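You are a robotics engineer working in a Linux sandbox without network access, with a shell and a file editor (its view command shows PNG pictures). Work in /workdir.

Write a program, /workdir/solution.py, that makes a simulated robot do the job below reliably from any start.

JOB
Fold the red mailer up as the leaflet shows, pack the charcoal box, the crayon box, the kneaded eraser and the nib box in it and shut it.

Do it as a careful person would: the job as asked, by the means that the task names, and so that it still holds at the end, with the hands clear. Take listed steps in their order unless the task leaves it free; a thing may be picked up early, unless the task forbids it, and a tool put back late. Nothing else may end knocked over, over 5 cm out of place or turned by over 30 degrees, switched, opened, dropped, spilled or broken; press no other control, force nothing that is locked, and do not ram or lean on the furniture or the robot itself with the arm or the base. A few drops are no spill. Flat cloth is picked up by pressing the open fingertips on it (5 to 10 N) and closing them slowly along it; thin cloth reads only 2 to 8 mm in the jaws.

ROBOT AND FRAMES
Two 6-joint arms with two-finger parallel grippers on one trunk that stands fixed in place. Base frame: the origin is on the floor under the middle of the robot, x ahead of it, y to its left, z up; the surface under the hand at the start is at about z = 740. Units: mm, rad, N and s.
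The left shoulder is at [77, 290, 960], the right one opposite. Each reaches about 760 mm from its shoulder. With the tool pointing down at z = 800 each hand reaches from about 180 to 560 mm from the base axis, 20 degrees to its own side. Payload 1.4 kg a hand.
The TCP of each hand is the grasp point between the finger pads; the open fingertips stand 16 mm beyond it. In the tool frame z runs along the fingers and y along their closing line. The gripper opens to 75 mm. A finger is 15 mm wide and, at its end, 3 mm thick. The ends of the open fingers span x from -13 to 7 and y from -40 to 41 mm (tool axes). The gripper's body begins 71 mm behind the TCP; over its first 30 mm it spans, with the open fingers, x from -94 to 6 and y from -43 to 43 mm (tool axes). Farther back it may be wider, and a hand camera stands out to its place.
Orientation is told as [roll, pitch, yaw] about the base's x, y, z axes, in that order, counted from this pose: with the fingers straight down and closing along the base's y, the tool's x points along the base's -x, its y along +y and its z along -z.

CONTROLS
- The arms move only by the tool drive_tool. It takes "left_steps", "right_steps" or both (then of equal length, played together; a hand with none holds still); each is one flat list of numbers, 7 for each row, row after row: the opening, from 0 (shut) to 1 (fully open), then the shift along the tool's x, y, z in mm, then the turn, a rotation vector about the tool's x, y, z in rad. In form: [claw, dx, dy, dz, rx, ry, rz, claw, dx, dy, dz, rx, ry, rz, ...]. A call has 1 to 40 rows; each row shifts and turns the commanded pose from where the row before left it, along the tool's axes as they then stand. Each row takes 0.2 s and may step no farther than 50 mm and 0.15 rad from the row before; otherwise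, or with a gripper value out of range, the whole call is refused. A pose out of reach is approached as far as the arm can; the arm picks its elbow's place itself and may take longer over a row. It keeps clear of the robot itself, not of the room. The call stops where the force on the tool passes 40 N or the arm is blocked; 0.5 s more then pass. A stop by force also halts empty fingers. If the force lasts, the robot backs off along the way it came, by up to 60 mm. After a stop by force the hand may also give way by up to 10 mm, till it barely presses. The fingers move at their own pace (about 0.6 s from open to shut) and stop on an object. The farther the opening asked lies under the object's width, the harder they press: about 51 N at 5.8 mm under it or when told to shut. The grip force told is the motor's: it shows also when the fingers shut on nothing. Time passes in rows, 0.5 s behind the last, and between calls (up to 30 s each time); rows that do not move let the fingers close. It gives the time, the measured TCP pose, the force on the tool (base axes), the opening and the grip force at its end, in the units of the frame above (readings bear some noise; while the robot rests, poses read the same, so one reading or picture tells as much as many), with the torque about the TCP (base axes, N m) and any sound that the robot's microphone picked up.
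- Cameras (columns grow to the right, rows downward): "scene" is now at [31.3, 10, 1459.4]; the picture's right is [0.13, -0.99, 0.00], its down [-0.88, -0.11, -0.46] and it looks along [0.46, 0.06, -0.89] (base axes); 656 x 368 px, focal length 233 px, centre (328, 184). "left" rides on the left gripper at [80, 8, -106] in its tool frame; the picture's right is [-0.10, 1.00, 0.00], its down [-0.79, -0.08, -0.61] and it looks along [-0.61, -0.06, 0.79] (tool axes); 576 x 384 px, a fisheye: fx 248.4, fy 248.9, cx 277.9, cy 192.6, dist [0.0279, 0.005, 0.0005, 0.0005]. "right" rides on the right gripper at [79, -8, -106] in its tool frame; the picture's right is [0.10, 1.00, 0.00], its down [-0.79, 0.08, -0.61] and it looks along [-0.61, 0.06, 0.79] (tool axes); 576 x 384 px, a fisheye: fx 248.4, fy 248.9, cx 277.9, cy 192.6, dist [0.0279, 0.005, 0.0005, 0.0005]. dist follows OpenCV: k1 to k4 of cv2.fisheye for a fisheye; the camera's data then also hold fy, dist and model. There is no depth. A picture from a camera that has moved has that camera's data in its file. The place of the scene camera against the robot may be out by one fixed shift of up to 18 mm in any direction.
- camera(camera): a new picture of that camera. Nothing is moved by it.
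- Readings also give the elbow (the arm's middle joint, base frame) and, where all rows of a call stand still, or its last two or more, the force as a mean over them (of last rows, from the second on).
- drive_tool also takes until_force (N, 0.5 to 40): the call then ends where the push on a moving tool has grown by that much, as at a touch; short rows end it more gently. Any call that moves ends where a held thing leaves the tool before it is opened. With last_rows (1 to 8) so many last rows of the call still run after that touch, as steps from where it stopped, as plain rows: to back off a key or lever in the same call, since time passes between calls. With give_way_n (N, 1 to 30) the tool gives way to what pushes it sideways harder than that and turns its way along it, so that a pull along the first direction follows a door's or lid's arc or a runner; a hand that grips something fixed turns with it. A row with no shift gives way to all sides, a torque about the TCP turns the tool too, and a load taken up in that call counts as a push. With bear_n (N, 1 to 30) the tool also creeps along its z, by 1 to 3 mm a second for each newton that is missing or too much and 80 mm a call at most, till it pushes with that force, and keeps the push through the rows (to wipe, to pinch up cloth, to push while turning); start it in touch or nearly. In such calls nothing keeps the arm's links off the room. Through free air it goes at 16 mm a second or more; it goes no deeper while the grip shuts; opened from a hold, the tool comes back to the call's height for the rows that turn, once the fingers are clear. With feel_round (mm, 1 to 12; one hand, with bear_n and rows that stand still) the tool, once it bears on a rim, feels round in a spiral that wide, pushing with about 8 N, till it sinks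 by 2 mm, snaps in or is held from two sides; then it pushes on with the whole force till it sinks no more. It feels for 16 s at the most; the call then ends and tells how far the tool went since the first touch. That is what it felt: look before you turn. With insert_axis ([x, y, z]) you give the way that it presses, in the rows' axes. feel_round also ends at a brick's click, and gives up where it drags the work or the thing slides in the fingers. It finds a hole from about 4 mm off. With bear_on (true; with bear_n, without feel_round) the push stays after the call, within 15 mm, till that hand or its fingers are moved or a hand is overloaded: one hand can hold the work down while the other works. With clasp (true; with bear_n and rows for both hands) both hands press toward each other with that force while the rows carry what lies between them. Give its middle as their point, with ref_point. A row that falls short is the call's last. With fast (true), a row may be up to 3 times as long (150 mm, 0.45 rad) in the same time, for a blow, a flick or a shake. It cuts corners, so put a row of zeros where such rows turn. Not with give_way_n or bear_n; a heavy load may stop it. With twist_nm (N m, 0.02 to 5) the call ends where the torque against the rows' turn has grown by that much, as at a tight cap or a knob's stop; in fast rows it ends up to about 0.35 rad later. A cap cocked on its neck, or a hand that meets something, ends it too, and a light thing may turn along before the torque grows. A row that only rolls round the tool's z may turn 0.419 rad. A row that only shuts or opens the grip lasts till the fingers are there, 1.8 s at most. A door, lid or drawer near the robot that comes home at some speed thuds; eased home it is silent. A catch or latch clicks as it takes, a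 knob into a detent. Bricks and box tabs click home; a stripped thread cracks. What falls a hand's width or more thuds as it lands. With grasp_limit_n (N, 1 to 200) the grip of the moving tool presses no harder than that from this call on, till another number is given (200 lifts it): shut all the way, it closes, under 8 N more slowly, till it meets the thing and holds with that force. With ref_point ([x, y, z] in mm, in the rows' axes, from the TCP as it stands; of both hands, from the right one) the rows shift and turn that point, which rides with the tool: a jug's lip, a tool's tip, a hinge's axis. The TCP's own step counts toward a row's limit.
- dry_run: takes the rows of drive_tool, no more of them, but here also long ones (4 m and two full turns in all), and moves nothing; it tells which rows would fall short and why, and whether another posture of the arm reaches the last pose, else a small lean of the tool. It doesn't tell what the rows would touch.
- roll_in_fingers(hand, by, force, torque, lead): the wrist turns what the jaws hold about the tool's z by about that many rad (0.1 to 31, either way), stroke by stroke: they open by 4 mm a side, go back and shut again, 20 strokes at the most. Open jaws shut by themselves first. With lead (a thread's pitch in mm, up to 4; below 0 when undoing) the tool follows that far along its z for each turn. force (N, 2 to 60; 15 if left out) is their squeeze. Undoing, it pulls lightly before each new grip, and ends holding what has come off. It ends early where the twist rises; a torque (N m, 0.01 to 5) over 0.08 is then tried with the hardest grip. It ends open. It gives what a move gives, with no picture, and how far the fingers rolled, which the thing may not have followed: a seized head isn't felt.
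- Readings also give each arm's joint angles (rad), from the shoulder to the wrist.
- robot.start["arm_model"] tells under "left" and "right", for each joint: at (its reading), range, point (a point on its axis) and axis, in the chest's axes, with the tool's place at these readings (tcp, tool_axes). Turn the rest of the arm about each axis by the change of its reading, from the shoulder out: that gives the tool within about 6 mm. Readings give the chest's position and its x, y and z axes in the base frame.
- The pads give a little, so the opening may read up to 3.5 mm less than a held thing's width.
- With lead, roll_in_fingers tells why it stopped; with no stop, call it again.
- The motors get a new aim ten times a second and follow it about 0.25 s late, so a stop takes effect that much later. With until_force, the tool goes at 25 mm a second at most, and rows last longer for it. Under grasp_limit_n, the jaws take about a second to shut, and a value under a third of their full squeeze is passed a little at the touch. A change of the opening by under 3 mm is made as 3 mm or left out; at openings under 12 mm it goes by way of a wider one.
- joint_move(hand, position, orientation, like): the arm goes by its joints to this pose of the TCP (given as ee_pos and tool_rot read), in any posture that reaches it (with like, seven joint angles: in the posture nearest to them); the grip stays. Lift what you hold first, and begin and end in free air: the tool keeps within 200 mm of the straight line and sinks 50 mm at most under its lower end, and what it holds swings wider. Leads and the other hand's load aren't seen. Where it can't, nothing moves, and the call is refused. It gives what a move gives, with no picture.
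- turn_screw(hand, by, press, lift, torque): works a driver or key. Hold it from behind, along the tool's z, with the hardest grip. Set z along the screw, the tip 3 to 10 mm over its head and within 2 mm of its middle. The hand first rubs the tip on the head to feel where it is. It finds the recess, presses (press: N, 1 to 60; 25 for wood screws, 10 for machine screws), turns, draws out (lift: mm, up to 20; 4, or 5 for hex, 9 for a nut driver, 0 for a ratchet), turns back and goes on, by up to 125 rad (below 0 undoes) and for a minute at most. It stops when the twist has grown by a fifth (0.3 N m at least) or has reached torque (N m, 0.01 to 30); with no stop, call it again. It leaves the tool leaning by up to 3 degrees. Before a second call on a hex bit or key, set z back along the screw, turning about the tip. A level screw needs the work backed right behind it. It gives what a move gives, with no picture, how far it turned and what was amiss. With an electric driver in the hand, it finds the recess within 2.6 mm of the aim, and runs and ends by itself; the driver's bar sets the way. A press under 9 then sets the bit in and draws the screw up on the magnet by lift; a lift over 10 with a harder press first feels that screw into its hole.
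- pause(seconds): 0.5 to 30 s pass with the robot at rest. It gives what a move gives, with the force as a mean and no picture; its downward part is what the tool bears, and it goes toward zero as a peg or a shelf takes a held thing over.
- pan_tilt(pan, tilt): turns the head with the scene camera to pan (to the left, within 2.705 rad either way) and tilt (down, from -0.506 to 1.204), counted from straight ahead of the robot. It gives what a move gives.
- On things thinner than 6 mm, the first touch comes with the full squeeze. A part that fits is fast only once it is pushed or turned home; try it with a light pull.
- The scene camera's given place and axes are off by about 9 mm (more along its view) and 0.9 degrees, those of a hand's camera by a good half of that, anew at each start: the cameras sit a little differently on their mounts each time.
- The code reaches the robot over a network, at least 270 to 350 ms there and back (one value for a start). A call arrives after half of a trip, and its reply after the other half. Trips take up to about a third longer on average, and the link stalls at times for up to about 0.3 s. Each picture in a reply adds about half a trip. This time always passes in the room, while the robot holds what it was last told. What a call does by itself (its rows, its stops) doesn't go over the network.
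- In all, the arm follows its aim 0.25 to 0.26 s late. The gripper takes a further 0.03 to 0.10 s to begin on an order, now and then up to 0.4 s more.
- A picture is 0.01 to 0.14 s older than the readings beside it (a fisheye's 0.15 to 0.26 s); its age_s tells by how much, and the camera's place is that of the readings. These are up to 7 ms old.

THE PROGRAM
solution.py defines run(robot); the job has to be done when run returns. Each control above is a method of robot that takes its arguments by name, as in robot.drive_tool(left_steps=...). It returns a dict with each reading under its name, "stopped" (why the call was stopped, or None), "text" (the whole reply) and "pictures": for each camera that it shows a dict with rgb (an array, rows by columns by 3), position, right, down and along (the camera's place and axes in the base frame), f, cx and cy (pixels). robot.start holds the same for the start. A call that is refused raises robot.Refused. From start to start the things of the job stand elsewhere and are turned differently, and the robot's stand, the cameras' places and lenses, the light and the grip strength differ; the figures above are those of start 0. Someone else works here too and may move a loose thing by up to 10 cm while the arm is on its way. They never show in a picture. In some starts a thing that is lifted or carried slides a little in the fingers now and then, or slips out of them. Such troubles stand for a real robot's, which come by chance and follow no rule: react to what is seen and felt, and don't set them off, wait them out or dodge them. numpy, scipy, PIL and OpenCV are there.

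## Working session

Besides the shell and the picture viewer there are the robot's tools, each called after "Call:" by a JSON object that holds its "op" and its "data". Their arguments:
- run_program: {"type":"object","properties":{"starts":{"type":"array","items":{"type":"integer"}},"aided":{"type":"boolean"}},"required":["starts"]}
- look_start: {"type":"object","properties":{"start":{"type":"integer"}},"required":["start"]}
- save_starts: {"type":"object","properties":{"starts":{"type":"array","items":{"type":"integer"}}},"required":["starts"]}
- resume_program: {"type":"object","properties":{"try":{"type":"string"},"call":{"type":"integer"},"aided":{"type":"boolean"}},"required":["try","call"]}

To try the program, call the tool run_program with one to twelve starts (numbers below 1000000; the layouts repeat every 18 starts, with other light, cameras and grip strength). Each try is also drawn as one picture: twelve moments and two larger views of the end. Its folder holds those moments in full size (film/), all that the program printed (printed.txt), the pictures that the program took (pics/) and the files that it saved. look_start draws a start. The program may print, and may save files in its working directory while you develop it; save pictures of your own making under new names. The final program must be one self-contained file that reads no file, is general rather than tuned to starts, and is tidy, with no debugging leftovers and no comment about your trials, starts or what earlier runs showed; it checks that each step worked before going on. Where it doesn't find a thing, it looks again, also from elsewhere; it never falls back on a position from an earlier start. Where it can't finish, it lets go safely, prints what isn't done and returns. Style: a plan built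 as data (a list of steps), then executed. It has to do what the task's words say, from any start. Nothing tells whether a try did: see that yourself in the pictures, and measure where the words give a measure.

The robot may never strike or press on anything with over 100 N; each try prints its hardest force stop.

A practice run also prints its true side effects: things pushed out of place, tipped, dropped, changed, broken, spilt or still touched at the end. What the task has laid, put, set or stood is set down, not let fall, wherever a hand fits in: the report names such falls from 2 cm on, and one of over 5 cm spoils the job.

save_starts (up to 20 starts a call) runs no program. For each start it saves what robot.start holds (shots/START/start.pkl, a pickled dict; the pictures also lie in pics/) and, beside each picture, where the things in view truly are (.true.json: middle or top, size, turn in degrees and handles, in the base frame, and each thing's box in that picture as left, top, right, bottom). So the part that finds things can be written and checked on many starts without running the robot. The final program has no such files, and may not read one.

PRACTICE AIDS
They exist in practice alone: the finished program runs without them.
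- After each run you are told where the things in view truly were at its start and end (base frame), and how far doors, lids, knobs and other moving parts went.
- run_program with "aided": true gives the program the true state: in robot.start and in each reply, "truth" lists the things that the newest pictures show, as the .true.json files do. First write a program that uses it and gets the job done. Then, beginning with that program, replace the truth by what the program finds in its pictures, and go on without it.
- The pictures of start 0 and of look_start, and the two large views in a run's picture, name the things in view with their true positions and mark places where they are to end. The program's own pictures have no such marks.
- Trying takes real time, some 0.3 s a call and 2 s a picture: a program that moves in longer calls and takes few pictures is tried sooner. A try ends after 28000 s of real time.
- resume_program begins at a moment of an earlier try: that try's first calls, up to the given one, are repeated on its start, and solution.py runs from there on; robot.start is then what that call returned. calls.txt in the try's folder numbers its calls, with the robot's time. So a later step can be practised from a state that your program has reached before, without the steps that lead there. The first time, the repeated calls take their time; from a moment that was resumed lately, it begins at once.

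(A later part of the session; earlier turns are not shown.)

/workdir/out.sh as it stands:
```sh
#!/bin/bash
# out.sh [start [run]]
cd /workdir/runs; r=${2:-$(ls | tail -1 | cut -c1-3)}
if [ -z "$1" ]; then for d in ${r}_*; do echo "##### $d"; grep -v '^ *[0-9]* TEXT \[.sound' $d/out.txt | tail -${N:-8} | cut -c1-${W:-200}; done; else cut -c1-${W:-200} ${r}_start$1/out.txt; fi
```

```bash
cd /workdir && cat src/lid.py src/items.py src/dev.py src/devjob.py
```

```text
def on_lid(job, lid):
    """Flat coordinates of the lid and its flaps -> the box's axes, with the lid at this angle."""
    return frames({**job.angles, 'lid': lid})['lid'] @ pose(None, -CARD / 2 * EZ)


def tip_tuck(job, s):
    """Pinches the tuck flap and folds it far over by laying the lid back under it."""
    hand, grip = WORKER[s], Grip(WORKER[s], 'tuck', (s * 50, 203.8), 45.6, s, 38)

    def way(lid, slope, depth=22.0, opening=0.0, share=0.0):
        return grip.way(slope - lid, depth, opening, 5 * share, 270 * share).carried(on_lid(job, lid))
    hold_front(job, s)
    lid = job.angles['lid']
    slope = np.clip(lid + job.angles['tuck'], 20, 60)
    job.travel({hand: [way(lid, slope, -25, 50), way(lid, slope, -5, 50)]}, 150)
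    job.go(hand, way(lid, slope, opening=50), *[way(lid, slope)] * 3, speed=7)
    job.note('pinch', hand)
    job.go(hand, *[way(*np.array([lid, slope]) * (1 - t) + np.array([-68, 75]) * t, share=min(1, 3 * t))
                   for t in np.linspace(0.1, 1, 8)], *[way(-68, 75, share=1)] * 15, speed=7)
    job.note('tipped', hand, *HANDS)
    job.go(hand, way(-50, 66, share=0.4), way(-30, 55), way(-8, 70), speed=8)
    job.note('back', hand, *HANDS)
    job.angles.update(lid=-27, tuck=80)
    job.go(hand, way(-27, 53), *[way(-27, 53, opening=40)] * 2, way(-27, 53, -25, 40),
           way(-27, 53, -25, 40).but([s * 90, 0, -10]), speed=14)


def tip_wing(job, s):
    """Pinches a wing of the lid and turns it to the front."""
    hand, name = WORKER[s], 'wing' + TAG[s]
    grip = Grip(hand, name, (s * 86.9, 156), 43.1, s, -10)

    def way(angle, depth=14.0, opening=0.0, torque=0.0):
        return grip.way(angle, depth, opening, torque=torque).carried(on_lid(job, job.angles['lid']))
    start = max(12.0, job.angles[name])
    job.travel({hand: [way(start, -30, 50).but(-40 * EY), way(start, -25, 50), way(start, -5, 50)]}, 100)
    job.go(hand, way(start, opening=50), *[way(start)] * 3, speed=7)
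    job.note('pinch', hand)
    job.go(hand, *[way(angle, torque=100) for angle in np.linspace(start + 15, 100, 5)], *[way(100, torque=100)] * 8, speed=8)
    job.note('tipped', hand)
    job.angles[name] = 54
    job.go(hand, way(54), *[way(54, opening=40)] * 2, way(54, -30, 40), speed=12)


def fold_wing(job, s):
    hand, name = WORKER[s], 'wing' + TAG[s]

    def way(angle, share=1.0, radius=31.0):
        T = frames({**job.angles, 'lid': job.angles['lid'] - share * np.interp(angle, (90, 160), (0, 12)), name: angle})[name]
        azimuth = np.interp(angle, (30, 90, 165), (12, 28, 64))
        R = tool(swung(swung(s * EX, -EY, azimuth), EZ, 20), swung(s * EX, -EY, azimuth + 90))
        return Way(R, apply(T, (s * (86.9 + radius), 152, -CARD / 2)), 0, share * 85 / radius * T[:3, 2], CORNER)
    hold_front(job, s)
    if job.angles[name] < 40:
        tip_wing(job, s)
    rest = job.angles[name]
    start = way(rest - 30, 0)
    job.travel({hand: [start.but([s * 35, -25, 0]), start.but(25 * s * EX), start]})
    job.go(hand, *[way(rest + t * (168 - rest), min(1, 2 * t)) for t in np.linspace(0, 1, 9)], *[way(168)] * 20, speed=8)
    job.angles[name] = 165
    job.note('wing', hand, hand, 'scene')
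    job.angles[name] = 92
    job.go(hand, way(130, 0.5), way(100, 0.1), way(65, 0), way(65, 0).but([s * 40, -20, 0]), speed=10)


def hold_side(job, s):
    """Bears down on the top of a side wall."""
    R = leaning(s, 36, 28)
    way = Way(R, (s * 95.5, -30, 56), 0, -18 * EZ, fingertip(R, -EZ, 0, 2.5))
    job.travel({WORKER[s]: [way.free([s * 30, 0, 35]), way.free(12 * EZ)]}, 80)
    job.go(WORKER[s], way.free(-2 * EZ), way, speed=4)
    job.note('hold', WORKER[s])


def shut(job, s):
    """One fingertip pulls the lid over, the other squeezes the tuck flap in and leads it down behind the front wall."""
    set_straight(job)
    hold_side(job, -s)
    hand, rest = WORKER[s], job.angles['lid']

    def moment(lid):
        return np.interp(lid - rest, (0, 3, 30, 60), (0, 40, 170, 220))

    def pull(lid, opening=74.0):
        R = tool(swung(EZ, -EY, np.interp(lid, (15, 45), (12, -2))), s * EX, np.interp(lid, (5, 45), (40, 10)))
        T = on_lid(job, lid)
        at = apply(T, (s * 15, 203.8, 0)) - np.interp(lid, (-10, 12), (22, 31)) * swung(EZ, -EY, max(lid, 12))
        return Way(R, at, opening, moment(lid) / np.interp(lid, (5, 20), (99, 68)) * T[:3, 2], fingertip(R, EY, opening, 0.7))

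    def astride(lid, y, z, tilt, opening):
        R = tool(swung(EZ, -EY, tilt), s * EX, 10)
        return Way(R, (s * 15, y, z), opening, -moment(lid) / (51.6 - y - opening / 2) * EZ, fingertip(R, -EY, opening, 0.7))

    def squeeze(lid, tuck, reach):
        T = frames({**job.angles, 'lid': lid, 'tuck': tuck})
        a, b = [apply(T[name], (0, 203.8 + y, -CARD / 2)) for name, y in (('tuck', reach), ('lid', -reach))]
        return astride(lid, a[1], a[2], lid + tuck / 2 - 90, 4 * round(np.linalg.norm(a - b) / 4 - 0.4))
    start = pull(rest).but(11 * EY)
    job.travel({hand: [start.but([s * 140, -12, 48]), start.but([0, -12, 48])]}, 150)
    job.go(hand, start, speed=15)
    job.note('touch', hand, *HANDS)
    for angles in ((rest, rest + 3, rest + 12, 0), (12, 25, 38, 51)):
        job.go(hand, *[pull(angle) for angle in angles], speed=6)
        job.note('lid%d' % angles[-1], hand, *HANDS)
    job.go(hand, *[pull(51, opening) for opening in (68, 62, 56, 52)],
           *[squeeze(*at) for at in np.linspace((49, 84, 32), (55, 118, 30), 10)], speed=3)
    job.note('squeezed', hand, *HANDS)
    job.go(hand, astride(62, -38, 74, 24, 32), astride(73, -42, 62, 24, 32), speed=4)
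    job.note('in', hand, *HANDS)
    job.go(hand, astride(74, -48, 60, 21, 38), astride(76, -55, 60, 15, 45), speed=2)
    job.note('free', hand, *HANDS)
    job.go(hand, astride(84, -61, 58, 6, 45), astride(90, -65, 57, -2, 45), speed=1.5)
    job.note('down', hand, *HANDS)
    for press in (10, 20):
        job.go(hand, job.goal(hand).but(force=-press * EZ))
        job.note('press', hand, *HANDS)
    job.let_up(hand, 40 * EZ)
    job.let_up(WORKER[-s], np.array([-s * 30, 0, 35]))
    job.angles.update(lid=90, tuck=88)
SLOTS = {'kneaded eraser': -60.0, 'nib box': 63.0, 'charcoal box': -17.0, 'crayon box': 25.0}
ITEM_SQUEEZE, PACK_LEAN = 8.0, 39.0
PADS = np.array([2.0, 0.0, 11.0])


def footprint(name, margin=0.0):
    x, y = np.array(ITEMS[name]) / 2 + margin
    return block((-x, 0, x), (-y, 0, y), [0])


def gap_to(name, place, points):
    """How far the nearest of some points is from an item."""
    half = np.r_[ITEMS[name], ITEM_HEIGHT] / 2
    return np.linalg.norm(np.maximum(np.abs(apply(inv(place), points) - half * EZ) - half, 0), axis=-1).min()


def grasps(job, name, place, leans, stretch=False):
    """Ways to hold an item, in its own axes, as (merit, hand, way); with stretch, also awkward ones."""
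    length, width = ITEMS[name]
    sides = [(s * EX, width, length) for s in (-1, 1)] + [(s * EY, length, width) for s in (-1, 1) if stretch]
    for hand, (camera, span, depth), lean, near in product(HANDS, sides, leans, (0, 1) if stretch else (0,)):
        way = Way(tool(EZ, camera, lean), 9.5 * EZ + near * (depth / 2 - 7) * camera, min(75.0, span + 22), point=PADS)
        tips = apply(place @ way.pose, TIP + block((-8, 8), (-way.opening / 2 - 3, way.opening / 2 + 3), [0]))
        if span < 72 and all(gap_to(other, at, tips) > 3 for other, at in job.items.items() if other != name):
            room = min(ease(hand, place @ way.but(z * EZ).pose) for z in (0, 35))
            yield min(room, 0.1 if span > 60 or near or lean > 48 else 0.4 if span > width else 0.5), hand, way


def packable(job, name, place):
    return max((room for room, _, _ in grasps(job, name, place, [PACK_LEAN])), default=-1.0)


def in_the_way(job, name, place, margin):
    """Whether an item there lies where the blank will sweep or the hands will work."""
    corners = apply(place, footprint(name, margin))
    middles = np.array([apply(box, MIDDLE) for box in slide(job.box, job.sideways())])
    return (np.linalg.norm(corners[:, None] - middles, axis=2).min() < 228
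            or ((corners[:, 0] < middles[-1, 0] + 45) & (np.abs(corners[:, 1] + 35) < 305)).any())


def parking_spot(job, name, hand, way):
    options, start = [], job.items[name][:3, 3]
    for x, y in product(np.arange(job.near + 60, job.far - 60, 20), np.arange(-400, job.leftmost + 1, 20)):
        for yaw in np.radians([0, -30 * np.sign(y)]) if y * SIDE[hand] > 200 else ():
            spot = on_table(x, y, yaw + np.pi * (way.R[0, 0] > 0.5))
            if in_the_way(job, name, spot, 10) or any(gap_to(other, at, apply(spot, footprint(name))) < 35
                                                      for other, at in job.items.items() if other != name):
                continue
            room = min(ease(hand, spot @ way.pose), packable(job, name, spot), 0.35)
            options.append((room - np.linalg.norm(spot[:3, 3] - start) / 3000, spot))
    return easiest(options)


def seek(job, name, views, reach=np.inf):
    """Notes where views show an item best, within reach of its last place; tells whether they do."""
    last = job.items[name][:2, 3] if name in job.items else np.zeros(2)
    low, high = np.maximum(last - reach, (190, -460)), np.minimum(last + reach, (job.far - 5, 460))
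    merit, place = max((spot_item(view, name, low, high) for view in views), key=lambda match: match[0],
                       default=(0.0, BENCH))
    job.tell_seek(name, views, merit, place)
    if merit > 0.6:
        job.items[name] = place
    return merit > 0.6


def find(job, name):
    """Finds an item near its last place, else anywhere, else from other points of view."""
    if seek(job, name, job.views, 130 if name in job.items else np.inf):
        return
    if not any(seek(job, name, views) for views in job.outlooks()):
        raise Trouble('the %s is not to be seen' % name)


def find_items(job):
    for name in ITEMS:
        find(job, name)
    job.leftmost = max(345.0, *[place[1, 3] for place in job.items.values()])


def pick(job, name, hand, way):
    """Takes an item off the table, after a look at it from just above."""
    was = job.items[name]
    job.travel({hand: [way.but(45 * EZ, opening=75)] * 2}, job.clear_height(), was)
    if not seek(job, name, [job.view(hand)], 130):
        seek(job, name, [job.view('scene')], 130)
    moved = inv(was) @ job.items[name]
    if np.linalg.norm(moved[:3, 3]) > 20 or abs(moved[0, 0]) < 0.95:
        raise Trouble('the %s is not where it was' % name)
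    place = job.items[name] = job.items[name] @ pose(turn(np.pi * EZ * (moved[0, 0] < 0)))
    job.go(hand, way.but(22 * EZ), way, way, speed=10, frame=place)
    job.go(hand, *[way.but(opening=0)] * 6, frame=place, grasp_limit_n=ITEM_SQUEEZE)
    job.go(hand, way.but(22 * EZ, opening=0), speed=15, frame=place)


def holds(job, hand):
    return job.arms[hand].width > 18


def set_down(job, hand, way, place, spare, away):
    job.go(hand, way.but(6 * EZ, opening=0), way.but(-EZ, opening=0), way.but(-EZ, opening=0), speed=6, frame=place)
    opened = way.but(opening=job.arms[hand].width + spare)
    job.go(hand, opened, opened, opened.but(0.25 * away), opened.but(away), speed=15, frame=place, grasp_limit_n=200)


def misplaced(job):
    return [name for name, at in job.items.items() if in_the_way(job, name, at, 0) or packable(job, name, at) < 0.2]


def park(job):
    """Moves one item to where it is out of the way and handy to pack."""
    for name in misplaced(job):
        find(job, name)
    name, hand, way = easiest([(merit * (1 - abs(way.R[2, 0] + 0.5) / 10), (name, hand, way)) for name in misplaced(job)
                               for merit, hand, way in grasps(job, name, job.items[name], (0, 20, 35, 45, 51), True)], 0.0)
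    spot = parking_spot(job, name, hand, way)
    pick(job, name, hand, way)
    if holds(job, hand):
        job.travel({hand: [way.but(22 * EZ, opening=0)]}, 0, spot)
    if holds(job, hand):
        job.items[name] = spot
        set_down(job, hand, way, spot, 22, 50 * EZ)
    job.look()
    find(job, name)


def pack(job, name):
    """Carries an item over the front wall, in under the lid's flap, and sets it down in its place in the row."""
    set_straight(job)
    find(job, name)
    hand, way = easiest((merit, (hand, way)) for merit, hand, way in grasps(job, name, job.items[name], [PACK_LEAN]))
    x, held = SLOTS[name], way.but(opening=0)

    def place(y, z, pitch=0.0, x=x):
        R = turn(-0.004 * SLOTS[name] * EY) @ turn(np.radians(pitch) * EX) @ turn(-np.sign(way.R[0, 0]) * np.pi / 2 * EZ)
        return pose(R, (x, y, CARD + z + 0.06 * abs(SLOTS[name])))
    pick(job, name, hand, way)
    if holds(job, hand):
        job.travel({hand: [held.carried(place(-30, 25, x=-165 * SIDE[hand]))]})
    if holds(job, hand):
        job.go(hand, held.carried(place(-30, 66, 8, -150 * SIDE[hand])), held.carried(place(-25, 66, 8)))
        if holds(job, hand):
            job.go(hand, *[held.carried(place(*at)) for at in ((-2, 64, 8), (0, 35, 8), (3, 15, 4))], speed=12)
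        if holds(job, hand):
            set_down(job, hand, way, job.box @ place(4, 0), 5, 20 * EZ)
            job.packed.add(name)
            job.items[name] = job.box @ place(4, 0)
        free = way.but(opening=job.goal(hand).opening)
        job.go(hand, *[free.carried(place(*at)) for at in ((-12, 35, 6), (-30, 66, 8), (-30, 66, 8, -150 * SIDE[hand]))])
    job.look()
import pickle as _pk


class Logged:
    def __init__(self, robot):
        self.r = robot; self.start = robot.start; self.Refused = robot.Refused
        self.log = [('start', {}, self._slim(robot.start))]; self.notes = []; self.states = {}

    def _slim(self, r):
        r = dict(r)
        r['pictures'] = {c: {k: v for k, v in p.items() if k != 'rgb'} for c, p in r.get('pictures', {}).items()}
        return r

    def __getattr__(self, name):
        def f(**kw):
            try:
                r = getattr(self.r, name)(**kw)
            except self.Refused as e:
                self.log.append((name, kw, {'refused': str(e), 'pictures': {}}))
                raise
            self.log.append((name, kw, self._slim(r)))
            return r
        return f

    def note(self, *a):
        self.notes.append((len(self.log) - 1,) + a)

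    def dump(self):
        _pk.dump((self.log, self.notes), open('log.pkl', 'wb')); _pk.dump(self.states, open('states.pkl', 'wb'))


_out = open('out.txt', 'w')


def print(*a, end='\n'):
    _out.write(' '.join(str(x) for x in a) + end); _out.flush()
np.set_printoptions(suppress=True, linewidth=200)
import traceback,time as _time
SHORT={'front wall':'front','back wall':'back','lid':'lid','lid tuck flap':'tuck','tuck flap':'tuck'}
for _t,_n in (('L','left'),('R','right')):
    SHORT.update({_n+' '+k:v+' '+_t for k,v in {'front ear':'front ear','back ear':'back ear','outer wall':'outer','wall top':'top','inner wall':'inner','lid wing':'wing'}.items()})
class Dev(Job):
    def __init__(s,robot):
        if RESUME: robot.start['pictures']={h:dict(position=[0,0,0],right=[1,0,0],down=[0,1,0],along=[0,0,1]) for h in HANDS}
        Job.__init__(s,robot); s.r=robot; s.off=None; s.true=None; s.ang={}; s.things={}; s.fresh=set(); s.shots=[]; s.looks=[]; s.step=0; s.told={}
        if RESUME:
            st=_pk.loads(RESUME)
            for h,d in st.pop('arms').items(): d['goal']=Way(*d['goal']);s.arms[h].__dict__.update(d)
            s.__dict__.update(st)
    def n(s): return FIRST+len(s.r.log)-1
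    def tell(s,*a): print('   ',*a)
    def tell_seek(s,name,views,merit,place):
        e=(place_of(inv(s.off@s.things[name])@place)*[1,1,57.3]) if name in s.things and s.off is not None else np.zeros(3);e[2]=(e[2]+90)%180-90
        if merit<0.75 or np.abs(e).max()>5: print('    seek',name,[v.name[0] for v in views],round(merit,2),place_of(place).round(1),'err',e.round())
    def begin(s,step):
        s.step=PLAN.index(step);s.r.states[s.n()]=s.state()
        print('==',s.n(),step.name,'t=%d'%[l[2]['time_s'] for l in s.r.log if 'time_s' in l[2]][-1])
    def state(s):
        st={k:v for k,v in s.__dict__.items() if k not in('r','robot','arms','views','shots','looks','heard','misses')}
        st['arms']={h:dict(a.__dict__,goal=(a.goal.R,a.goal.at,a.goal.opening,a.goal.force,a.goal.point,a.goal.torque)) for h,a in s.arms.items()}
        return _pk.dumps(st)
    def move(s,*a,**k):
        n=len(s.heard)
        try: Job.move(s,*a,**k)
        finally:
            ex=[l for l in s.heard[n:].replace('time_s','\ntime_s').split('\n') if l and not l.startswith(('left_','right_','left joints','right joints','chest','head','time','stops so'))]
            if ex: print('%4d TEXT'%s.n(),[l[:75] for l in ex])
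            s.r.states[s.n()]=s.state()
    def shot(s,c):
        x=Job.shot(s,c);s.shots.append((s.n(),dict(x.__dict__,picture=dict(x.picture,rgb=cv2.imencode('.png',x.picture['rgb'])[1]))))
        for t in s.r.log[-1][2].get('truth',[]):
            if t['name']=='red mailer': s.true=on_table(*t['centre'][:2],np.radians(t['yaw'])); s.m=t
            elif 'now' in t: n=SHORT.get(t['name'][11:],t['name'][11:]);s.ang[n]=t['now'];s.fresh.add(n)
            elif 'centre' in t and 'yaw' in t: s.things[t['name']]=on_table(*t['centre'][:2],np.radians(t['yaw']))
        return x
    def truly(s):
        if s.true is None: return print()
        if s.off is None: s.off=s.box@inv(s.true)
        new={k:v for k,v in s.ang.items() if abs(v-s.told.get(k,0))>2.5};s.told.update(new)
        print(' | true',(place_of(inv(s.box)@s.off@s.true)*[1,1,57.3]).round().astype(int),'z %d tilt %d'%(s.m['centre'][2]-741,s.m['tilt']) if s.m['tilt'] else '',{k:round(v) for k,v in new.items()} or '')
    def note(s,tag,h,*cams):
        a=s.arms[h];g=s.goal(h)
        print('%4d'%s.n(),tag,h[0],'off',(s.where(h,g.point)-g.at).round().astype(int),'F',(s.box[:3,:3].T@a.felt(g.point)).round().astype(int),'w',a.width,end='')
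        if 'truth' in s.r.start:
            for c in dict.fromkeys(cams or [h]): s.shot(c)
        s.truly()
    def look(s,*creases):
        s.fresh=set();before=(s.box.copy(),dict(s.angles));s.share=-1
        try: Job.look(s,*creases)
        finally:
            s.looks.append((s.n(),len(s.views),before,creases,s.box.copy(),dict(s.angles),{k:s.ang[k] for k in s.fresh}))
            print('%4d look q %.2f moved'%(s.n(),s.share),(place_of(inv(before[0])@s.box)*[1,1,57.3]).round().astype(int),{k:round(s.angles[k]) for k in s.angles if k in creases or abs(s.angles[k]-before[1][k])>2.5} or '',
                  *['ERR %s %+d'%(k,s.angles[k]-s.ang[k]) for k in s.fresh if k in (*WATCHED,*creases) and abs(s.angles[k]-s.ang[k])>4],end='');s.truly()
            s.r.states[s.n()]=s.state()
def run(robot):
    robot=Logged(robot);job=Dev(robot)
    try:
        if RESUME: job.look()
        for step in PLAN[job.step:LAST]:
            if not carry_out(job,step): print('FAILED',step.name);back_off(job);break
        else: print('DONE')
    except Exception: print(traceback.format_exc()[-1200:])
    finally:
        print('cpu',round(_time.process_time()));robot.dump();_pk.dump((job.shots,job.looks,job.flaws,job.off),open('shots.pkl','wb'))
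```

```bash
cd /workdir && W=190 ./out.sh 13 087 | tail -75
```

```text
== 236 raise the back wall t=658
 240 under l off [-2  2 -4] F [0 0 0] w 0.0 | true [ 0 -1  0]  {'lid': 1, 'back': 54}
 242 110 l off [-1 -2 -2] F [ 0 -4 -1] w 0.0 | true [ 0 -1  0]  {'back': 112}
 245 164 l off [ 0  2 13] F [  1  -8 -19] w 0.0 | true [ 0 -1  0]  {'tuck': -6, 'lid': -21, 'back ear R': -53, 'back': 153, 'back ear L': -53}
 252 look q 0.85 moved [2 1 0] {'back': 85, 'lid': -5, 'tuck': -4, 'back ear L': -27, 'back ear R': -26, 'wing R': 5} | true [ 0 -2  0]  {'lid': -8, 'back': 88, 'back ear L': -27}
== 252 raise the front wall t=711
 254 taken r off [-1  3  3] F [ 0  0 -2] w 2.3 | true [-7  5  0]  {'front': 40}
 257 97 r off [1 4 6] F [ 1 -2 -6] w 2.3 | true [-6  4  1]  {'front': 95}
 266 look q 0.87 moved [-4  4  0] {'front': 54} | true [ 0 -1  0]  {'front': 53}
== 266 turn the front wall to the robot t=747
 275 look q 0.84 moved [ 2 -2  0] {'lid': -7, 'wing R': 0} | true [1 0 0]  
== 275 fold the right front ear in t=770
 281 look q 0.93 moved [ 0 -1  0] {'front': 82, 'wing L': 39} | true [ 1 -2  0]  {'front': 83}
 283 ear r off [ 1 -6 -2] F [-1 -1 -1] w 0.0 | true [ 0 -2  0]  {'back ear R': -27, 'front ear R': 150}
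 288 look q 0.92 moved [0 0 0] {'front ear R': 84} ERR wing L +4 | true [ 1 -1  0]  {'front ear R': 86}
== 288 fold the right back ear in t=807
 290 ear r off [ 4  2 -5] F [-1  1  0] w 0.0 | true [ 0 -1  0]  {'back ear R': 143, 'back': 80}
 295 look q 0.91 moved [0 0 0] {'back': 81, 'back ear R': 86} | true [ 0 -2  0]  
== 295 fold the left front ear in t=830
 303 look q 0.92 moved [-1 -2  0] {'front': 54, 'wing L': 34} | true [2 1 1]  
 309 look q 0.91 moved [1 2 0] {'front': 83} | true [ 2 -1  0]  {'back ear R': 82}
 311 ear l off [ 0 -5 -2] F [ 0 -1  0] w 0.0 | true [ 2 -1  0]  {'front ear L': 148}
 316 look q 0.91 moved [0 0 0] {'front ear L': 85} | true [ 2 -1  0]  {'front ear L': 85}
== 316 fold the left back ear in t=880
 318 ear l off [-5  0 -7] F [1 1 0] w 0.0 | true [ 2 -1  0]  {'back ear L': 142}
 323 look q 0.90 moved [0 0 0] {'back ear L': 82} | true [ 2 -1  0]  
== 323 roll the left wall in t=903
 326 square l off [0 2 0] F [ 0  0 -1] w 0.0 | true [ 2 -1  0]  {'front': 89, 'back ear L': 81}
 332 look q 0.91 moved [0 0 0] {'front': 90, 'back': 92} | true [ 2 -1  0]  {'back': 91}
 338 up l off [ 6 -7 -5] F [-1  0 -3] w 49.5 | true [0 2 1]  {'wing L': 59, 'front ear L': 89, 'outer L': 88, 'top L': 66, 'back ear L': 90, 'inner L': 61}
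 342 TEXT ['stopped in row 5 (left hand): the held thing left the tool; the commanded p']
 342 168 l off [1 0 0] F [ 0 -2  4] w 26.1 | true [0 3 1]  {'top L': 57, 'inner L': 98}
 346 TEXT ['stopped in row 4 (left hand): the held thing left the tool; the commanded p']
 347 stroke l off [ 1 -4 -6] F [-1 -2  5] w 9.4 | true [0 4 0]  {'outer L': 90, 'inner L': 121}
 349 stroke l off [-1 -2 -4] F [-1 -1  4] w 9.0 | true [0 4 0]  {'inner L': 118}
 351 stroke l off [-1 -1 -2] F [-1 -1  3] w 9.0 | true [0 4 0]  {'top L': 61}
 353 off l off [-1  0 -1] F [ 0 -1  2] w 32.0 | true [0 4 0]  {'front ear L': 85, 'outer L': 52, 'top L': 35, 'back ear L': 81, 'inner L': 71}
 357 look q 0.87 moved [-2  5  0] {'back': 79, 'outer L': 52, 'top L': 51, 'inner L': 51, 'wing L': 50} | true [ 2 -1  0]  {'back': 80}
== 357 roll the left wall in t=984
 360 square l off [1 1 0] F [ 1  0 -2] w 0.0 | true [ 2 -1  0]  
 366 look q 0.88 moved [0 0 0] {'back': 81} | true [ 2 -2  0]  
 368 up l off [ 4 -1  3] F [ 3  1 -1] w 41.7 | true [ 4 -1  0]  {'front ear L': 90, 'outer L': 90, 'top L': 39, 'back ear L': 90, 'inner L': 82}
 371 168 l off [-2 -8 -6] F [-3  0 -2] w 26.1 | true [ 4 -1  0]  {'top L': 60, 'inner L': 120}
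 377 TEXT ['stopped in row 1 (left hand): the held thing left the tool; the commanded p', 'stopped in row 2 (left hand): the held thing left the tool; the commanded p']
 378 TEXT ['stopped in row 12 (left hand): the held thing left the tool; the commanded ', 'stopped in row 1 (left hand): the held thing left the tool; the commanded p', 'stopped in row 2 (le
 378 stroke l off [ 2 -5 -4] F [-1  1  1] w 9.0 | true [ 3 -1  0]  
 382 TEXT ['stopped in row 26 (left hand): the held thing left the tool; the commanded ']
 382 stroke l off [  0  -6 -10] F [-1 -2  7] w 8.6 | true [ 1 -1  0]  
 384 stroke l off [1 0 9] F [ 1  4 -7] w 8.6 | true [ 1 -1  0]  
 386 off l off [ 0 -1  1] F [ 0  1 -2] w 32.4 | true [ 1 -1  0]  {'front ear L': 85, 'outer L': 52, 'top L': 35, 'inner L': 72}
 390 look q 0.86 moved [-1  2  0] {'back': 84, 'lid': -10, 'outer L': 52, 'top L': 54, 'inner L': 54, 'wing L': 58} | true [ 2 -2  0]  
== 390 roll the left wall in t=1061
 393 square l off [-1  0  0] F [ 0  0 -1] w 0.0 | true [ 2 -2  0]  {'back ear L': 81}
 399 look q 0.86 moved [0 0 0] {'back': 83} | true [ 2 -2  0]  
 401 up l off [3 0 2] F [ 4  0 -1] w 41.7 | true [ 3 -1  0]  {'front ear L': 90, 'outer L': 90, 'top L': 40, 'back ear L': 90, 'inner L': 83}
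 404 168 l off [-3 -8 -7] F [-2  0 -3] w 26.1 | true [ 3 -1  0]  {'top L': 60, 'inner L': 120}
 409 TEXT ['stopped in row 12 (left hand): the held thing left the tool; the commanded ']
 409 stroke l off [ 3 -6 -4] F [-1  1  1] w 12.9 | true [ 2 -1  0]  
 414 TEXT ['stopped in row 24 (left hand): the held thing left the tool; the commanded ', 'stopped in row 3 (left hand): the held thing left the tool; the commanded p']
 414 stroke l off [0 0 0] F [ 0  1 -4] w 9.4 | true [ 1 -2  1]  
 416 stroke l off [ 2 -3  7] F [ 1  4 -7] w 8.6 | true [ 2 -1  1]  
 418 off l off [1 0 0] F [0 0 0] w 31.6 | true [ 2 -1  1]  {'front ear L': 86, 'outer L': 52, 'top L': 35, 'back ear L': 81, 'inner L': 72}
 422 look q 0.85 moved [0 1 0] {'back': 84, 'outer L': 52, 'top L': 60, 'inner L': 60} | true [ 2 -2  0]  
== 422 roll the left wall in t=1139
 425 square l off [0 0 1] F [ 1  0 -1] w 0.0 | true [ 2 -2  0]  
 431 look q 0.86 moved [0 0 0] {'back': 84} | true [ 2 -2  0]  
 433 up l off [3 0 1] F [ 4  0 -1] w 41.3 | true [ 3 -1 -1]  {'front ear L': 90, 'outer L': 90, 'top L': 40, 'back ear L': 90, 'inner L': 83}
 436 168 l off [-3 -6 -7] F [-3 -1 -2] w 25.7 | true [ 3 -1 -1]  {'top L': 60, 'inner L': 119}
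 445 TEXT ['stopped in row 11 (left hand): the held thing left the tool; the commanded ', 'stopped in row 2 (left hand): the held thing left the tool; the commanded p', 'stopped in row 2 (le
roll the left wall in: a move was cut short: stopped in row 7 (left hand): the force on the tool passed its limit at 40 N (the readings are from after the stop); the commanded pose is now th
    ['fold_side:1497', 'roll_in:1456', 'go:949', 'move:1914']
 447 TEXT ['stopped in row 1 (left hand): the held thing left the tool; the commanded p']
 455 look q 0.83 moved [-3 13  4] {'back': 83, 'outer L': 51, 'top L': 51, 'inner L': 51} ERR top L +16 | true [1 1 0]  {'front ear L': 85, 'outer L': 52, 'top L': 35, 'back ear L': 81, 'inn
FAILED roll the left wall in
cpu 177
```

```bash
cd /workdir && W=190 ./out.sh 9 087 | tail -60; cat tools/pic.py; cat tools/ed.py
```

```text
== 0 find the mailer and measure the arms t=0
    28 [0.4 4.  3.9 2.8 5.4 2.9 2.6 2.2 6.7 4.9 2.4 3.1 2.6 5.2 3.1 2.8 2.8 3.5 3.8 3.5 2.2 3.8 2.  2.1 2.5 2.5 3.1 0.2] [444.27203376  29.4690197   -1.06968553] 800.0
    near 326.0
== 58 find the things to pack t=142
    seek kneaded eraser ['s'] 0.55 [684.  263.    1.9] err [0. 0. 0.]
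    seek kneaded eraser ['s', 'l', 'r'] 0.65 [683.  262.    1.8] err [0. 0. 0.]
    seek nib box [] 0.0 [0. 0. 0.] err [0. 0. 0.]
    seek charcoal box [] 0.0 [0. 0. 0.] err [0. 0. 0.]
    seek crayon box [] 0.0 [0. 0. 0.] err [0. 0. 0.]
  74 look q 0.91 moved [ 1 -2  0]  | true [0 0 0]  
== 74 make room t=152
    seek kneaded eraser ['s', 'l', 'r'] 0.64 [683.  262.    1.7] err [-1. -3. -9.]
    seek crayon box ['s', 'l', 'r'] 0.98 [ 542.  -232.    -0.1] err [ 4. -7.  0.]
  86 look q 0.91 moved [0 0 0]  | true [0 0 0]  
    seek crayon box ['s', 'l', 'r'] 0.8 [ 608.  -296.    -2.6] err [-5. -1.  2.]
== 86 make room t=209
    seek kneaded eraser ['s', 'l', 'r'] 0.64 [681.  269.    1.8] err [-9. -3. -5.]
  98 look q 0.92 moved [0 0 0]  | true [1 0 0]  
== 98 slide the mailer round t=243
 101 closed r off [-5  3  2] F [ -8  -1 -20] w 57.5 | true [ 2 -1  0]  
 103 pry r off [-1  4 -1] F [ -7  -1 -19] w 44.5 | true [ 1  0 -1]  {'front ear R': 40}
 109 look q 0.93 moved [ 0  1 -1] {'front ear R': 16} | true [1 0 0]  {'front ear R': 16}
== 109 slide the mailer round t=277
 111 taken r off [0 1 4] F [-1  1 -2] w 1.8 | true [-5 -6 -1]  {'front ear R': 41}
 113 slid r off [-8  8  7] F [ 2 -1 -2] w 1.8 | true [-13   2  -1]  {'front ear R': 68}
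 120 look q 0.94 moved [-14   2  -1] {'front ear R': 35} | true [ 1 -2  0]  {'front ear R': 36}
== 120 slide the mailer round t=310
 123 closed l off [ 3 -2  2] F [  0  -8 -21] w 55.4 | true [ 1 -2  0]  
 125 pry l off [ 4 -2 -1] F [ -1  -7 -20] w 43.9 | true [ 2 -4  1]  {'tuck': 40}
 131 look q 0.93 moved [ 1 -3  1] {'tuck': 16} | true [ 1 -2  0]  {'tuck': 16}
== 131 slide the mailer round t=342
 133 taken l off [ 2 -2  5] F [ 1  0 -3] w 2.1 | true [-3 -6  0]  {'tuck': 37}
 135 slid l off [ 3 -3  4] F [ 0  0 -2] w 2.1 | true [-1 -6  1]  {'tuck': 69}
 142 look q 0.91 moved [  0 -11   1] {'tuck': 34} | true [ 0 -2 -1]  {'tuck': 36}
== 142 lift the front wall's edge t=372
 145 closed r off [ 1  2 -1] F [ -1   8 -21] w 62.9 | true [ 0 -2  0]  
 147 pry r off [ 1  0 -4] F [ -1   7 -20] w 47.8 | true [-1  0 -1]  
 153 look q 0.92 moved [0 3 0] {'front': 4} | true [-1 -2  0]  
== 153 lift the front wall's edge t=398
 156 closed r off [2 3 1] F [ -1   8 -21] w 61.6 | true [-1 -3  0]  
 158 pry r off [-1  5 -3] F [  0   6 -21] w 47.3 | true [-4  4  0]  {'front': 4}
 164 look q 0.92 moved [-2  4  0] {'front': 7} | true [-1  0  0]  
== 164 lift the front wall's edge t=425
 167 closed r off [-23 -18   7] F [  5   7 -30] w 48.4 | true [-1  1  0] z 3 tilt 3 
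 169 pry r off [19  8  6] F [ -1   7 -21] w 48.6 | true [29 32  7]  
 175 look q 0.93 moved [30 31  7] {'front': 7} | true [-1  1  0]  
== 175 lift the front wall's edge t=451
 178 closed r off [-27 -22   8] F [  5   7 -30] w 48.9 | true [-1  5 -1] z 3 tilt 3 
 180 pry r off [ 7 -8  6] F [ -1   8 -22] w 48.9 | true [13 13  1]  
 186 look q 0.94 moved [16 13  2] {'front': 7} | true [-1  0  0]  
== 186 lift the front wall's edge t=480
lift the front wall's edge: it lies out of reach
    ['lift_edge:1236', 'best_grip:1231', 'easiest:876']
 195 look q 0.93 moved [0 1 0] {'front': 5} | true [ 0 -1  0]  
FAILED lift the front wall's edge
cpu 83
# pic.py run/start cols scale calls...   (call numbers or a:b ranges; optional cams=..)
import sys;sys.path.insert(0,'/workdir/tools')
from common import *
sh=pickle.load(open(rd(sys.argv[1])+'/shots.pkl','rb'))[0];ims=[]
cams=[a for a in sys.argv[4:] if a[0].isalpha()]
for a in sys.argv[4:]:
    if a[0].isalpha(): continue
    if '/' in a: sh=pickle.load(open(rd(a)+'/shots.pkl','rb'))[0];continue
    lo,hi=map(int,a.split(':')) if ':' in a else (int(a),int(a))
    for n,s in sh:
        if lo<=n<=hi and (not cams or s['name'] in cams):
            im=cv2.imdecode(s['picture']['rgb'],1)[:,:,::-1]
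            im=cv2.resize(im[96:264,202:454],(576,384),interpolation=cv2.INTER_CUBIC) if s['name']=='scene' else im[::-1,::-1].copy()
            cv2.putText(im,'%d %s'%(n,s['name']),(4,20),0,0.7,(0,255,255),2);ims.append(im)
mont(ims,int(sys.argv[2]),sc=float(sys.argv[3]));print(len(ims))
def sub(f,a,b,n=1):
    p=f'/workdir/src/{f}.py';s=open(p).read();assert a in s,(f,a);open(p,'w').write(s.replace(a,b) if n==0 else s.replace(a,b,n))
def cut(f,a,b,new=''):
    p=f'/workdir/src/{f}.py';s=open(p).read();i=s.index(a);j=s.index(b,i+1) if b else len(s);open(p,'w').write(s[:i]+new+s[j:])
def add(f,t): open(f'/workdir/src/{f}.py','a').write(t)
```

```bash
cd /workdir && for s in 3 4 8 16; do echo "#### $s"; W=170 ./out.sh $s 087 | sed -n '/roll the left/,/tuck flap t=/p' | grep -v TEXT; done
```

```text
#### 3
== 259 roll the left wall in t=720
 262 square l off [0 5 2] F [ 0 -1  0] w 0.0 | true [-1 -2  1]  {'front': 89, 'back ear L': 84, 'wing L': 7}
 268 look q 0.91 moved [-1 -1  1] {'front': 90, 'back': 89, 'wing R': 38} | true [ 0 -1  0]  {'back': 88}
 274 up l off [ 7 -7 -2] F [ 0  1 -5] w 49.9 | true [0 4 0]  {'inner L': 45, 'top L': 80, 'outer L': 84, 'back ear L': 88, 'wing L': 1}
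 277 168 l off [ 8 -7  0] F [-3  2 -5] w 26.5 | true [0 4 0]  {'inner L': 64, 'top L': 96, 'outer L': 89}
 280 stroke l off [ 2 -3  6] F [ 1  4 -7] w 9.2 | true [ 1  5 -1]  {'front ear L': 90, 'inner L': 91, 'top L': 89}
 282 off l off [ 2 -2  1] F [ 0  1 -2] w 32.2 | true [ 1  5 -1]  
 284 pressed l off [ 1 -2  2] F [  0   1 -25] w 0.0 | true [ 1  5 -1]  {'inner L': 84, 'top L': 95}
 289 look q 0.91 moved [ 2  6 -1] {'outer L': 90, 'top L': 63, 'inner L': 63} | true [ 0 -1  0]  
== 289 roll the right wall in t=795
 297 look q 0.89 moved [ 0 -2  1] {'front': 90} | true [-1 -1  0]  
 303 look q 0.87 moved [-2 -1  0] {'front': 91} | true [-1 -2  1]  
 310 up r off [-8 -4 -3] F [ 0  0 -3] w 50.1 | true [-3 -1  1]  {'wing R': 82, 'inner R': 23, 'back ear R': 90, 'top R': 99, 'outer R': 90}
 313 168 r off [-10  -4   0] F [ 3  2 -5] w 26.7 | true [-3 -1  1]  {'inner R': 65, 'top R': 96}
 318 stroke r off [-2 -2  6] F [ 0  3 -5] w 8.5 | true [-2 -1  1]  {'inner R': 110, 'top R': 70}
 320 stroke r off [-2 -8 -6] F [2 0 4] w 9.4 | true [-2 -1  1]  {'inner R': 98, 'top R': 82}
 322 off r off [ 0 -1 -2] F [ 0 -1  1] w 32.4 | true [-2 -1  1]  
 324 pressed r off [ 0 -1 -1] F [  0   0 -23] w 0.0 | true [-2 -1  1]  {'inner R': 85, 'top R': 94}
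 329 look q 0.86 moved [-2  1  0] {'outer R': 89, 'top R': 57, 'inner R': 57, 'wing R': 42} ERR top R -37 | true [ 0 -2  1]  
== 329 fold the lid's tuck flap t=885
#### 4
== 328 roll the left wall in t=865
 331 square l off [-2  5  1] F [ 0 -1  0] w 0.0 | true [ 0 -2  1]  {'wing L': 8, 'back ear L': 81, 'front': 90}
 337 look q 0.91 moved [0 0 0] {'front': 91, 'back': 88} | true [ 0 -2  1]  {'back': 87}
 343 up l off [  4 -10  -6] F [-1  0 -3] w 49.9 | true [1 0 0]  {'wing L': 1, 'back ear L': 89, 'front ear L': 89, 'outer L': 88, 'top L': 93, 'inner L': 36}
 346 168 l off [ 7 -8 -1] F [-3  2 -6] w 26.3 | true [1 0 0]  {'inner L': 70}
 349 stroke l off [ 1  0 13] F [  1   5 -10] w 8.6 | true [2 1 0]  {'outer L': 90, 'top L': 72, 'inner L': 108}
 353 stroke l off [ 2 -3 -4] F [-1  0  2] w 9.6 | true [2 1 0]  {'top L': 83, 'inner L': 97}
 355 off l off [ 0 -2  1] F [ 0  1 -2] w 32.5 | true [2 1 0]  
 357 pressed l off [-2 -1  2] F [  0   1 -25] w 0.0 | true [2 1 0]  {'top L': 94, 'inner L': 85}
 362 look q 0.88 moved [ 2  4 -1] {'outer L': 90, 'top L': 54, 'inner L': 54} | true [ 0 -3  0]  
== 362 roll the right wall in t=949
 370 look q 0.91 moved [ 1 -1  0] {'front': 90} | true [ 0 -2  0]  
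 376 look q 0.90 moved [ 1 -1  0] {'front': 91} | true [-2 -2  0]  
 383 up r off [ -4 -10  -8] F [ 1  0 -2] w 49.9 | true [-2 -2  0]  {'back ear R': 89, 'inner R': 46, 'front ear R': 89, 'top R': 86, 'outer R': 86}
 386 168 r off [ -8 -11  -3] F [ 3  3 -6] w 26.5 | true [-1 -2  0]  {'inner R': 68, 'top R': 94}
 389 stroke r off [ 1 -6 -5] F [1 0 2] w 9.4 | true [0 0 0]  {'inner R': 96, 'top R': 85, 'outer R': 90}
 391 off r off [ 0 -4 -1] F [-1  2 -3] w 32.2 | true [0 0 0]  
 393 pressed r off [-3 -5 -2] F [  0   0 -23] w 0.0 | true [0 0 0]  {'inner R': 84, 'top R': 95}
 398 look q 0.89 moved [1 2 0] {'outer R': 89, 'top R': 57, 'inner R': 57} ERR top R -37 | true [-1 -2  0]  
== 398 fold the lid's tuck flap t=1029
#### 8
== 255 roll the left wall in t=679
 258 square l off [0 6 0] F [ 0 -1  0] w 0.0 | true [ 1 -1  0]  {'wing L': 7, 'back ear L': 82, 'front': 89}
 264 look q 0.92 moved [0 0 0] {'front': 90, 'back': 89} | true [ 1 -1  0]  {'back': 88}
 270 up l off [  6 -11  -7] F [-1  0 -2] w 49.8 | true [0 1 0]  {'wing L': 1, 'back ear L': 89, 'front ear L': 89, 'outer L': 88, 'top L': 96, 'inner L': 30}
 273 168 l off [ 8 -9 -4] F [-4  1 -4] w 26.4 | true [0 1 0]  {'inner L': 63}
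 276 stroke l off [ 0 -8 -6] F [-1  0  3] w 9.4 | true [0 2 0]  {'top L': 84, 'inner L': 96}
 278 off l off [ 2  0 -1] F [0 0 0] w 32.4 | true [0 2 0]  
 280 pressed l off [ 5 -4 -1] F [ -1   0 -23] w 0.0 | true [0 2 0]  {'top L': 95, 'inner L': 85}
 285 look q 0.89 moved [0 3 0] {'outer L': 91, 'top L': 57, 'inner L': 57} | true [ 1 -1  0]  
== 285 roll the right wall in t=753
 293 look q 0.90 moved [0 0 0] {'front': 90} | true [ 1 -2  0]  
 299 look q 0.88 moved [0 2 0] {'front': 90} | true [ 0 -3  1]  
 306 up r off [-8 -7 -5] F [ 1  0 -2] w 49.8 | true [ 0 -3  0]  {'inner R': 42, 'top R': 85, 'outer R': 86, 'front ear R': 89, 'back ear R': 89}
 309 168 r off [-9 -6 -3] F [ 3  1 -4] w 26.4 | true [ 0 -3  0]  {'inner R': 66, 'top R': 95, 'outer R': 89}
 312 stroke r off [-2 -5 -6] F [ 1 -1  3] w 9.2 | true [-1 -3  0]  {'inner R': 97, 'top R': 84}
 314 off r off [-2  0 -1] F [0 0 0] w 32.2 | true [-1 -3  0]  
 316 pressed r off [-4 -1 -1] F [  0   0 -23] w 0.0 | true [-1 -3  1]  {'inner R': 84, 'top R': 95}
 321 look q 0.88 moved [-1  0  0] {'outer R': 89, 'top R': 54, 'inner R': 54} ERR top R -40 | true [ 0 -3  1]  
== 321 fold the lid's tuck flap t=832
#### 16
== 259 roll the left wall in t=711
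 262 square l off [ 1  7 -1] F [-1 -1  1] w 0.0 | true [-1 -1  0]  {'front': 89, 'wing L': 7, 'back ear L': 80}
 268 look q 0.88 moved [-1  0  0] {'front': 90, 'back': 88} | true [ 0 -1  0]  {'back': 87}
 274 up l off [  7 -10  -6] F [-1  1 -3] w 49.9 | true [2 2 0]  {'inner L': 37, 'top L': 91, 'wing L': 1, 'back ear L': 89, 'outer L': 88, 'front ear L': 89}
 277 168 l off [ 9 -9 -4] F [-3  2 -5] w 26.5 | true [2 2 0]  {'inner L': 73}
 282 stroke l off [2 1 9] F [ 2  6 -8] w 8.8 | true [2 4 0]  {'inner L': 107, 'top L': 73, 'outer L': 90}
 286 stroke l off [ 2 -7 -3] F [-1  1  1] w 9.4 | true [2 4 0]  
 288 stroke l off [3 1 6] F [ 0  3 -3] w 9.1 | true [2 4 0]  {'inner L': 99, 'top L': 82}
 290 off l off [ 0  0 -2] F [ 0 -1  2] w 32.0 | true [2 4 0]  
 292 pressed l off [ 6 -5 -3] F [ -1   0 -23] w 0.0 | true [2 4 0]  {'inner L': 90, 'top L': 90}
 297 look q 0.86 moved [3 5 0] {'outer L': 91, 'top L': 57, 'inner L': 57} | true [0 0 0]  
== 297 roll the right wall in t=808
 305 look q 0.90 moved [ 3 -1  0] {'front': 90} | true [-1  0  1]  
 311 look q 0.90 moved [ 1 -1 -1] {'front': 91} | true [-2 -1  1]  
 318 up r off [-5 -7 -6] F [ 1  0 -2] w 49.9 | true [-1 -2  1]  {'inner R': 47, 'top R': 81, 'outer R': 85, 'back ear R': 89}
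 321 168 r off [-7 -7 -3] F [ 3  1 -4] w 26.5 | true [-1 -3  1]  {'inner R': 68, 'top R': 93, 'outer R': 89}
 326 stroke r off [ 0 -2  5] F [ 0  3 -5] w 9.1 | true [-1 -3  0]  {'inner R': 98, 'top R': 82}
 328 off r off [0 1 0] F [0 0 0] w 32.0 | true [-1 -3  0]  
 330 pressed r off [-1 -1  0] F [  0   0 -23] w 0.0 | true [-1 -3  0]  {'inner R': 85, 'top R': 94}
 335 look q 0.92 moved [ 1 -1  0] {'outer R': 89, 'top R': 66, 'inner R': 66} ERR top R -28 | true [-2 -1  0]  {'back': 89}
== 335 fold the lid's tuck flap t=892
```

```bash
cd /workdir && python tools/pic.py 87/13 3 0.9 327:332 339:343 348
```

```text
8
```

View /workdir/pics/t.png

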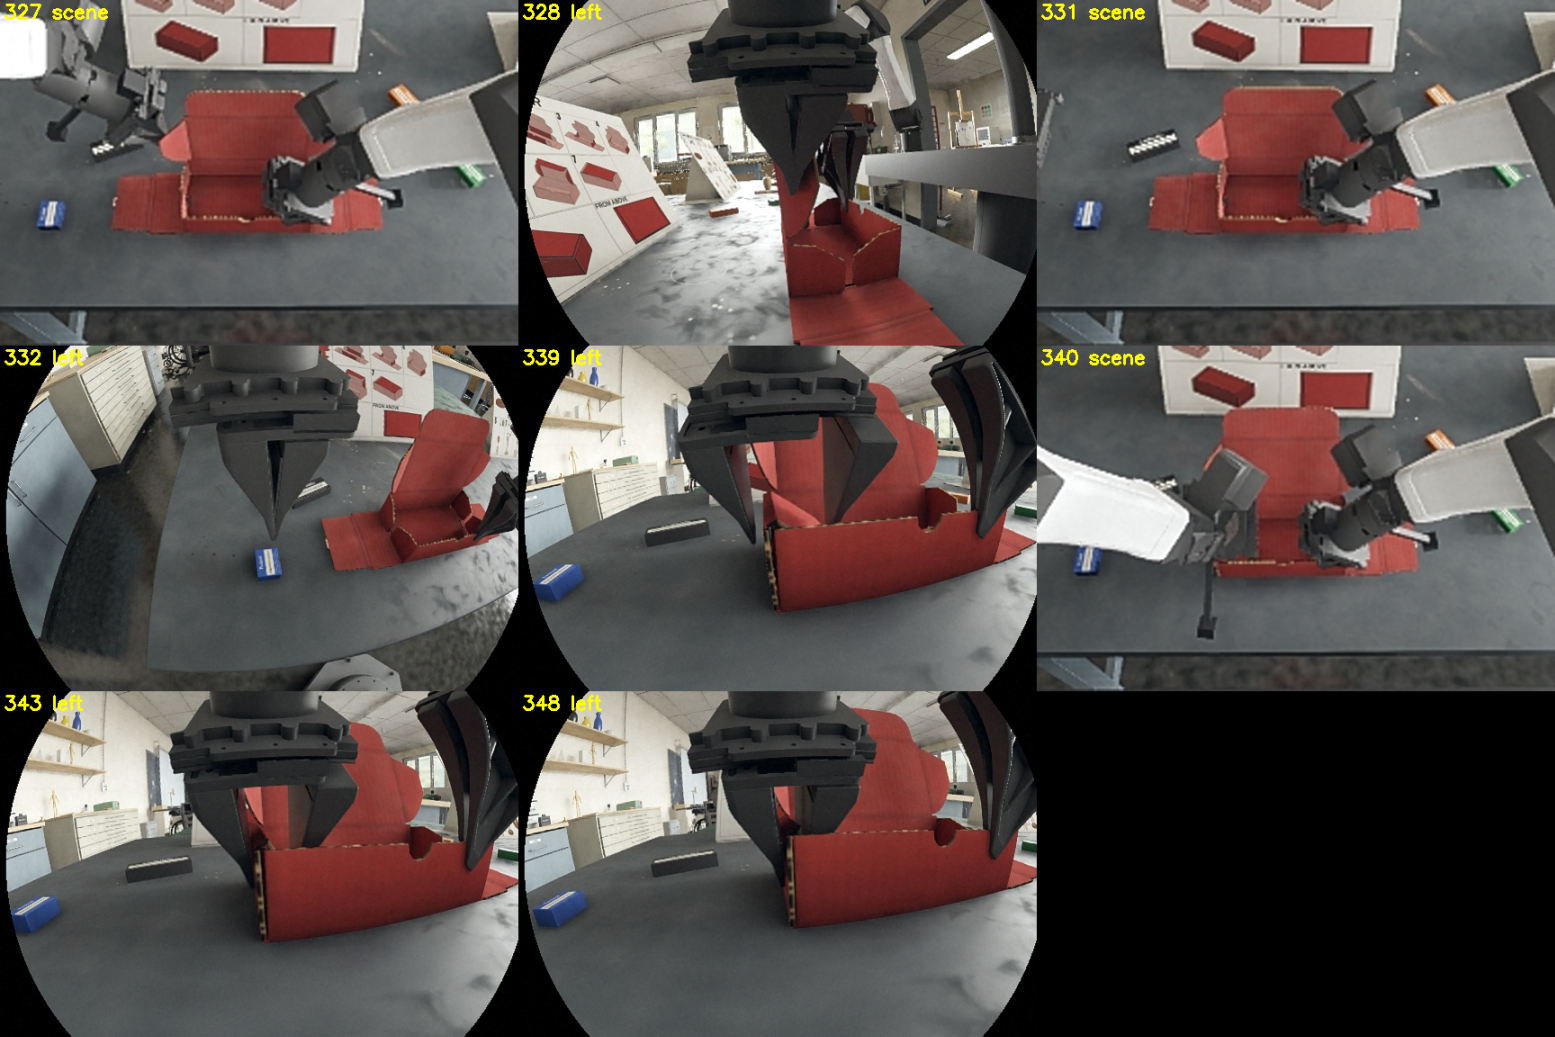

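```bash
cd /workdir && python tools/pic.py 87/9 3 0.9 140:142 146 148 157 159 168 170
```

```text
9
```

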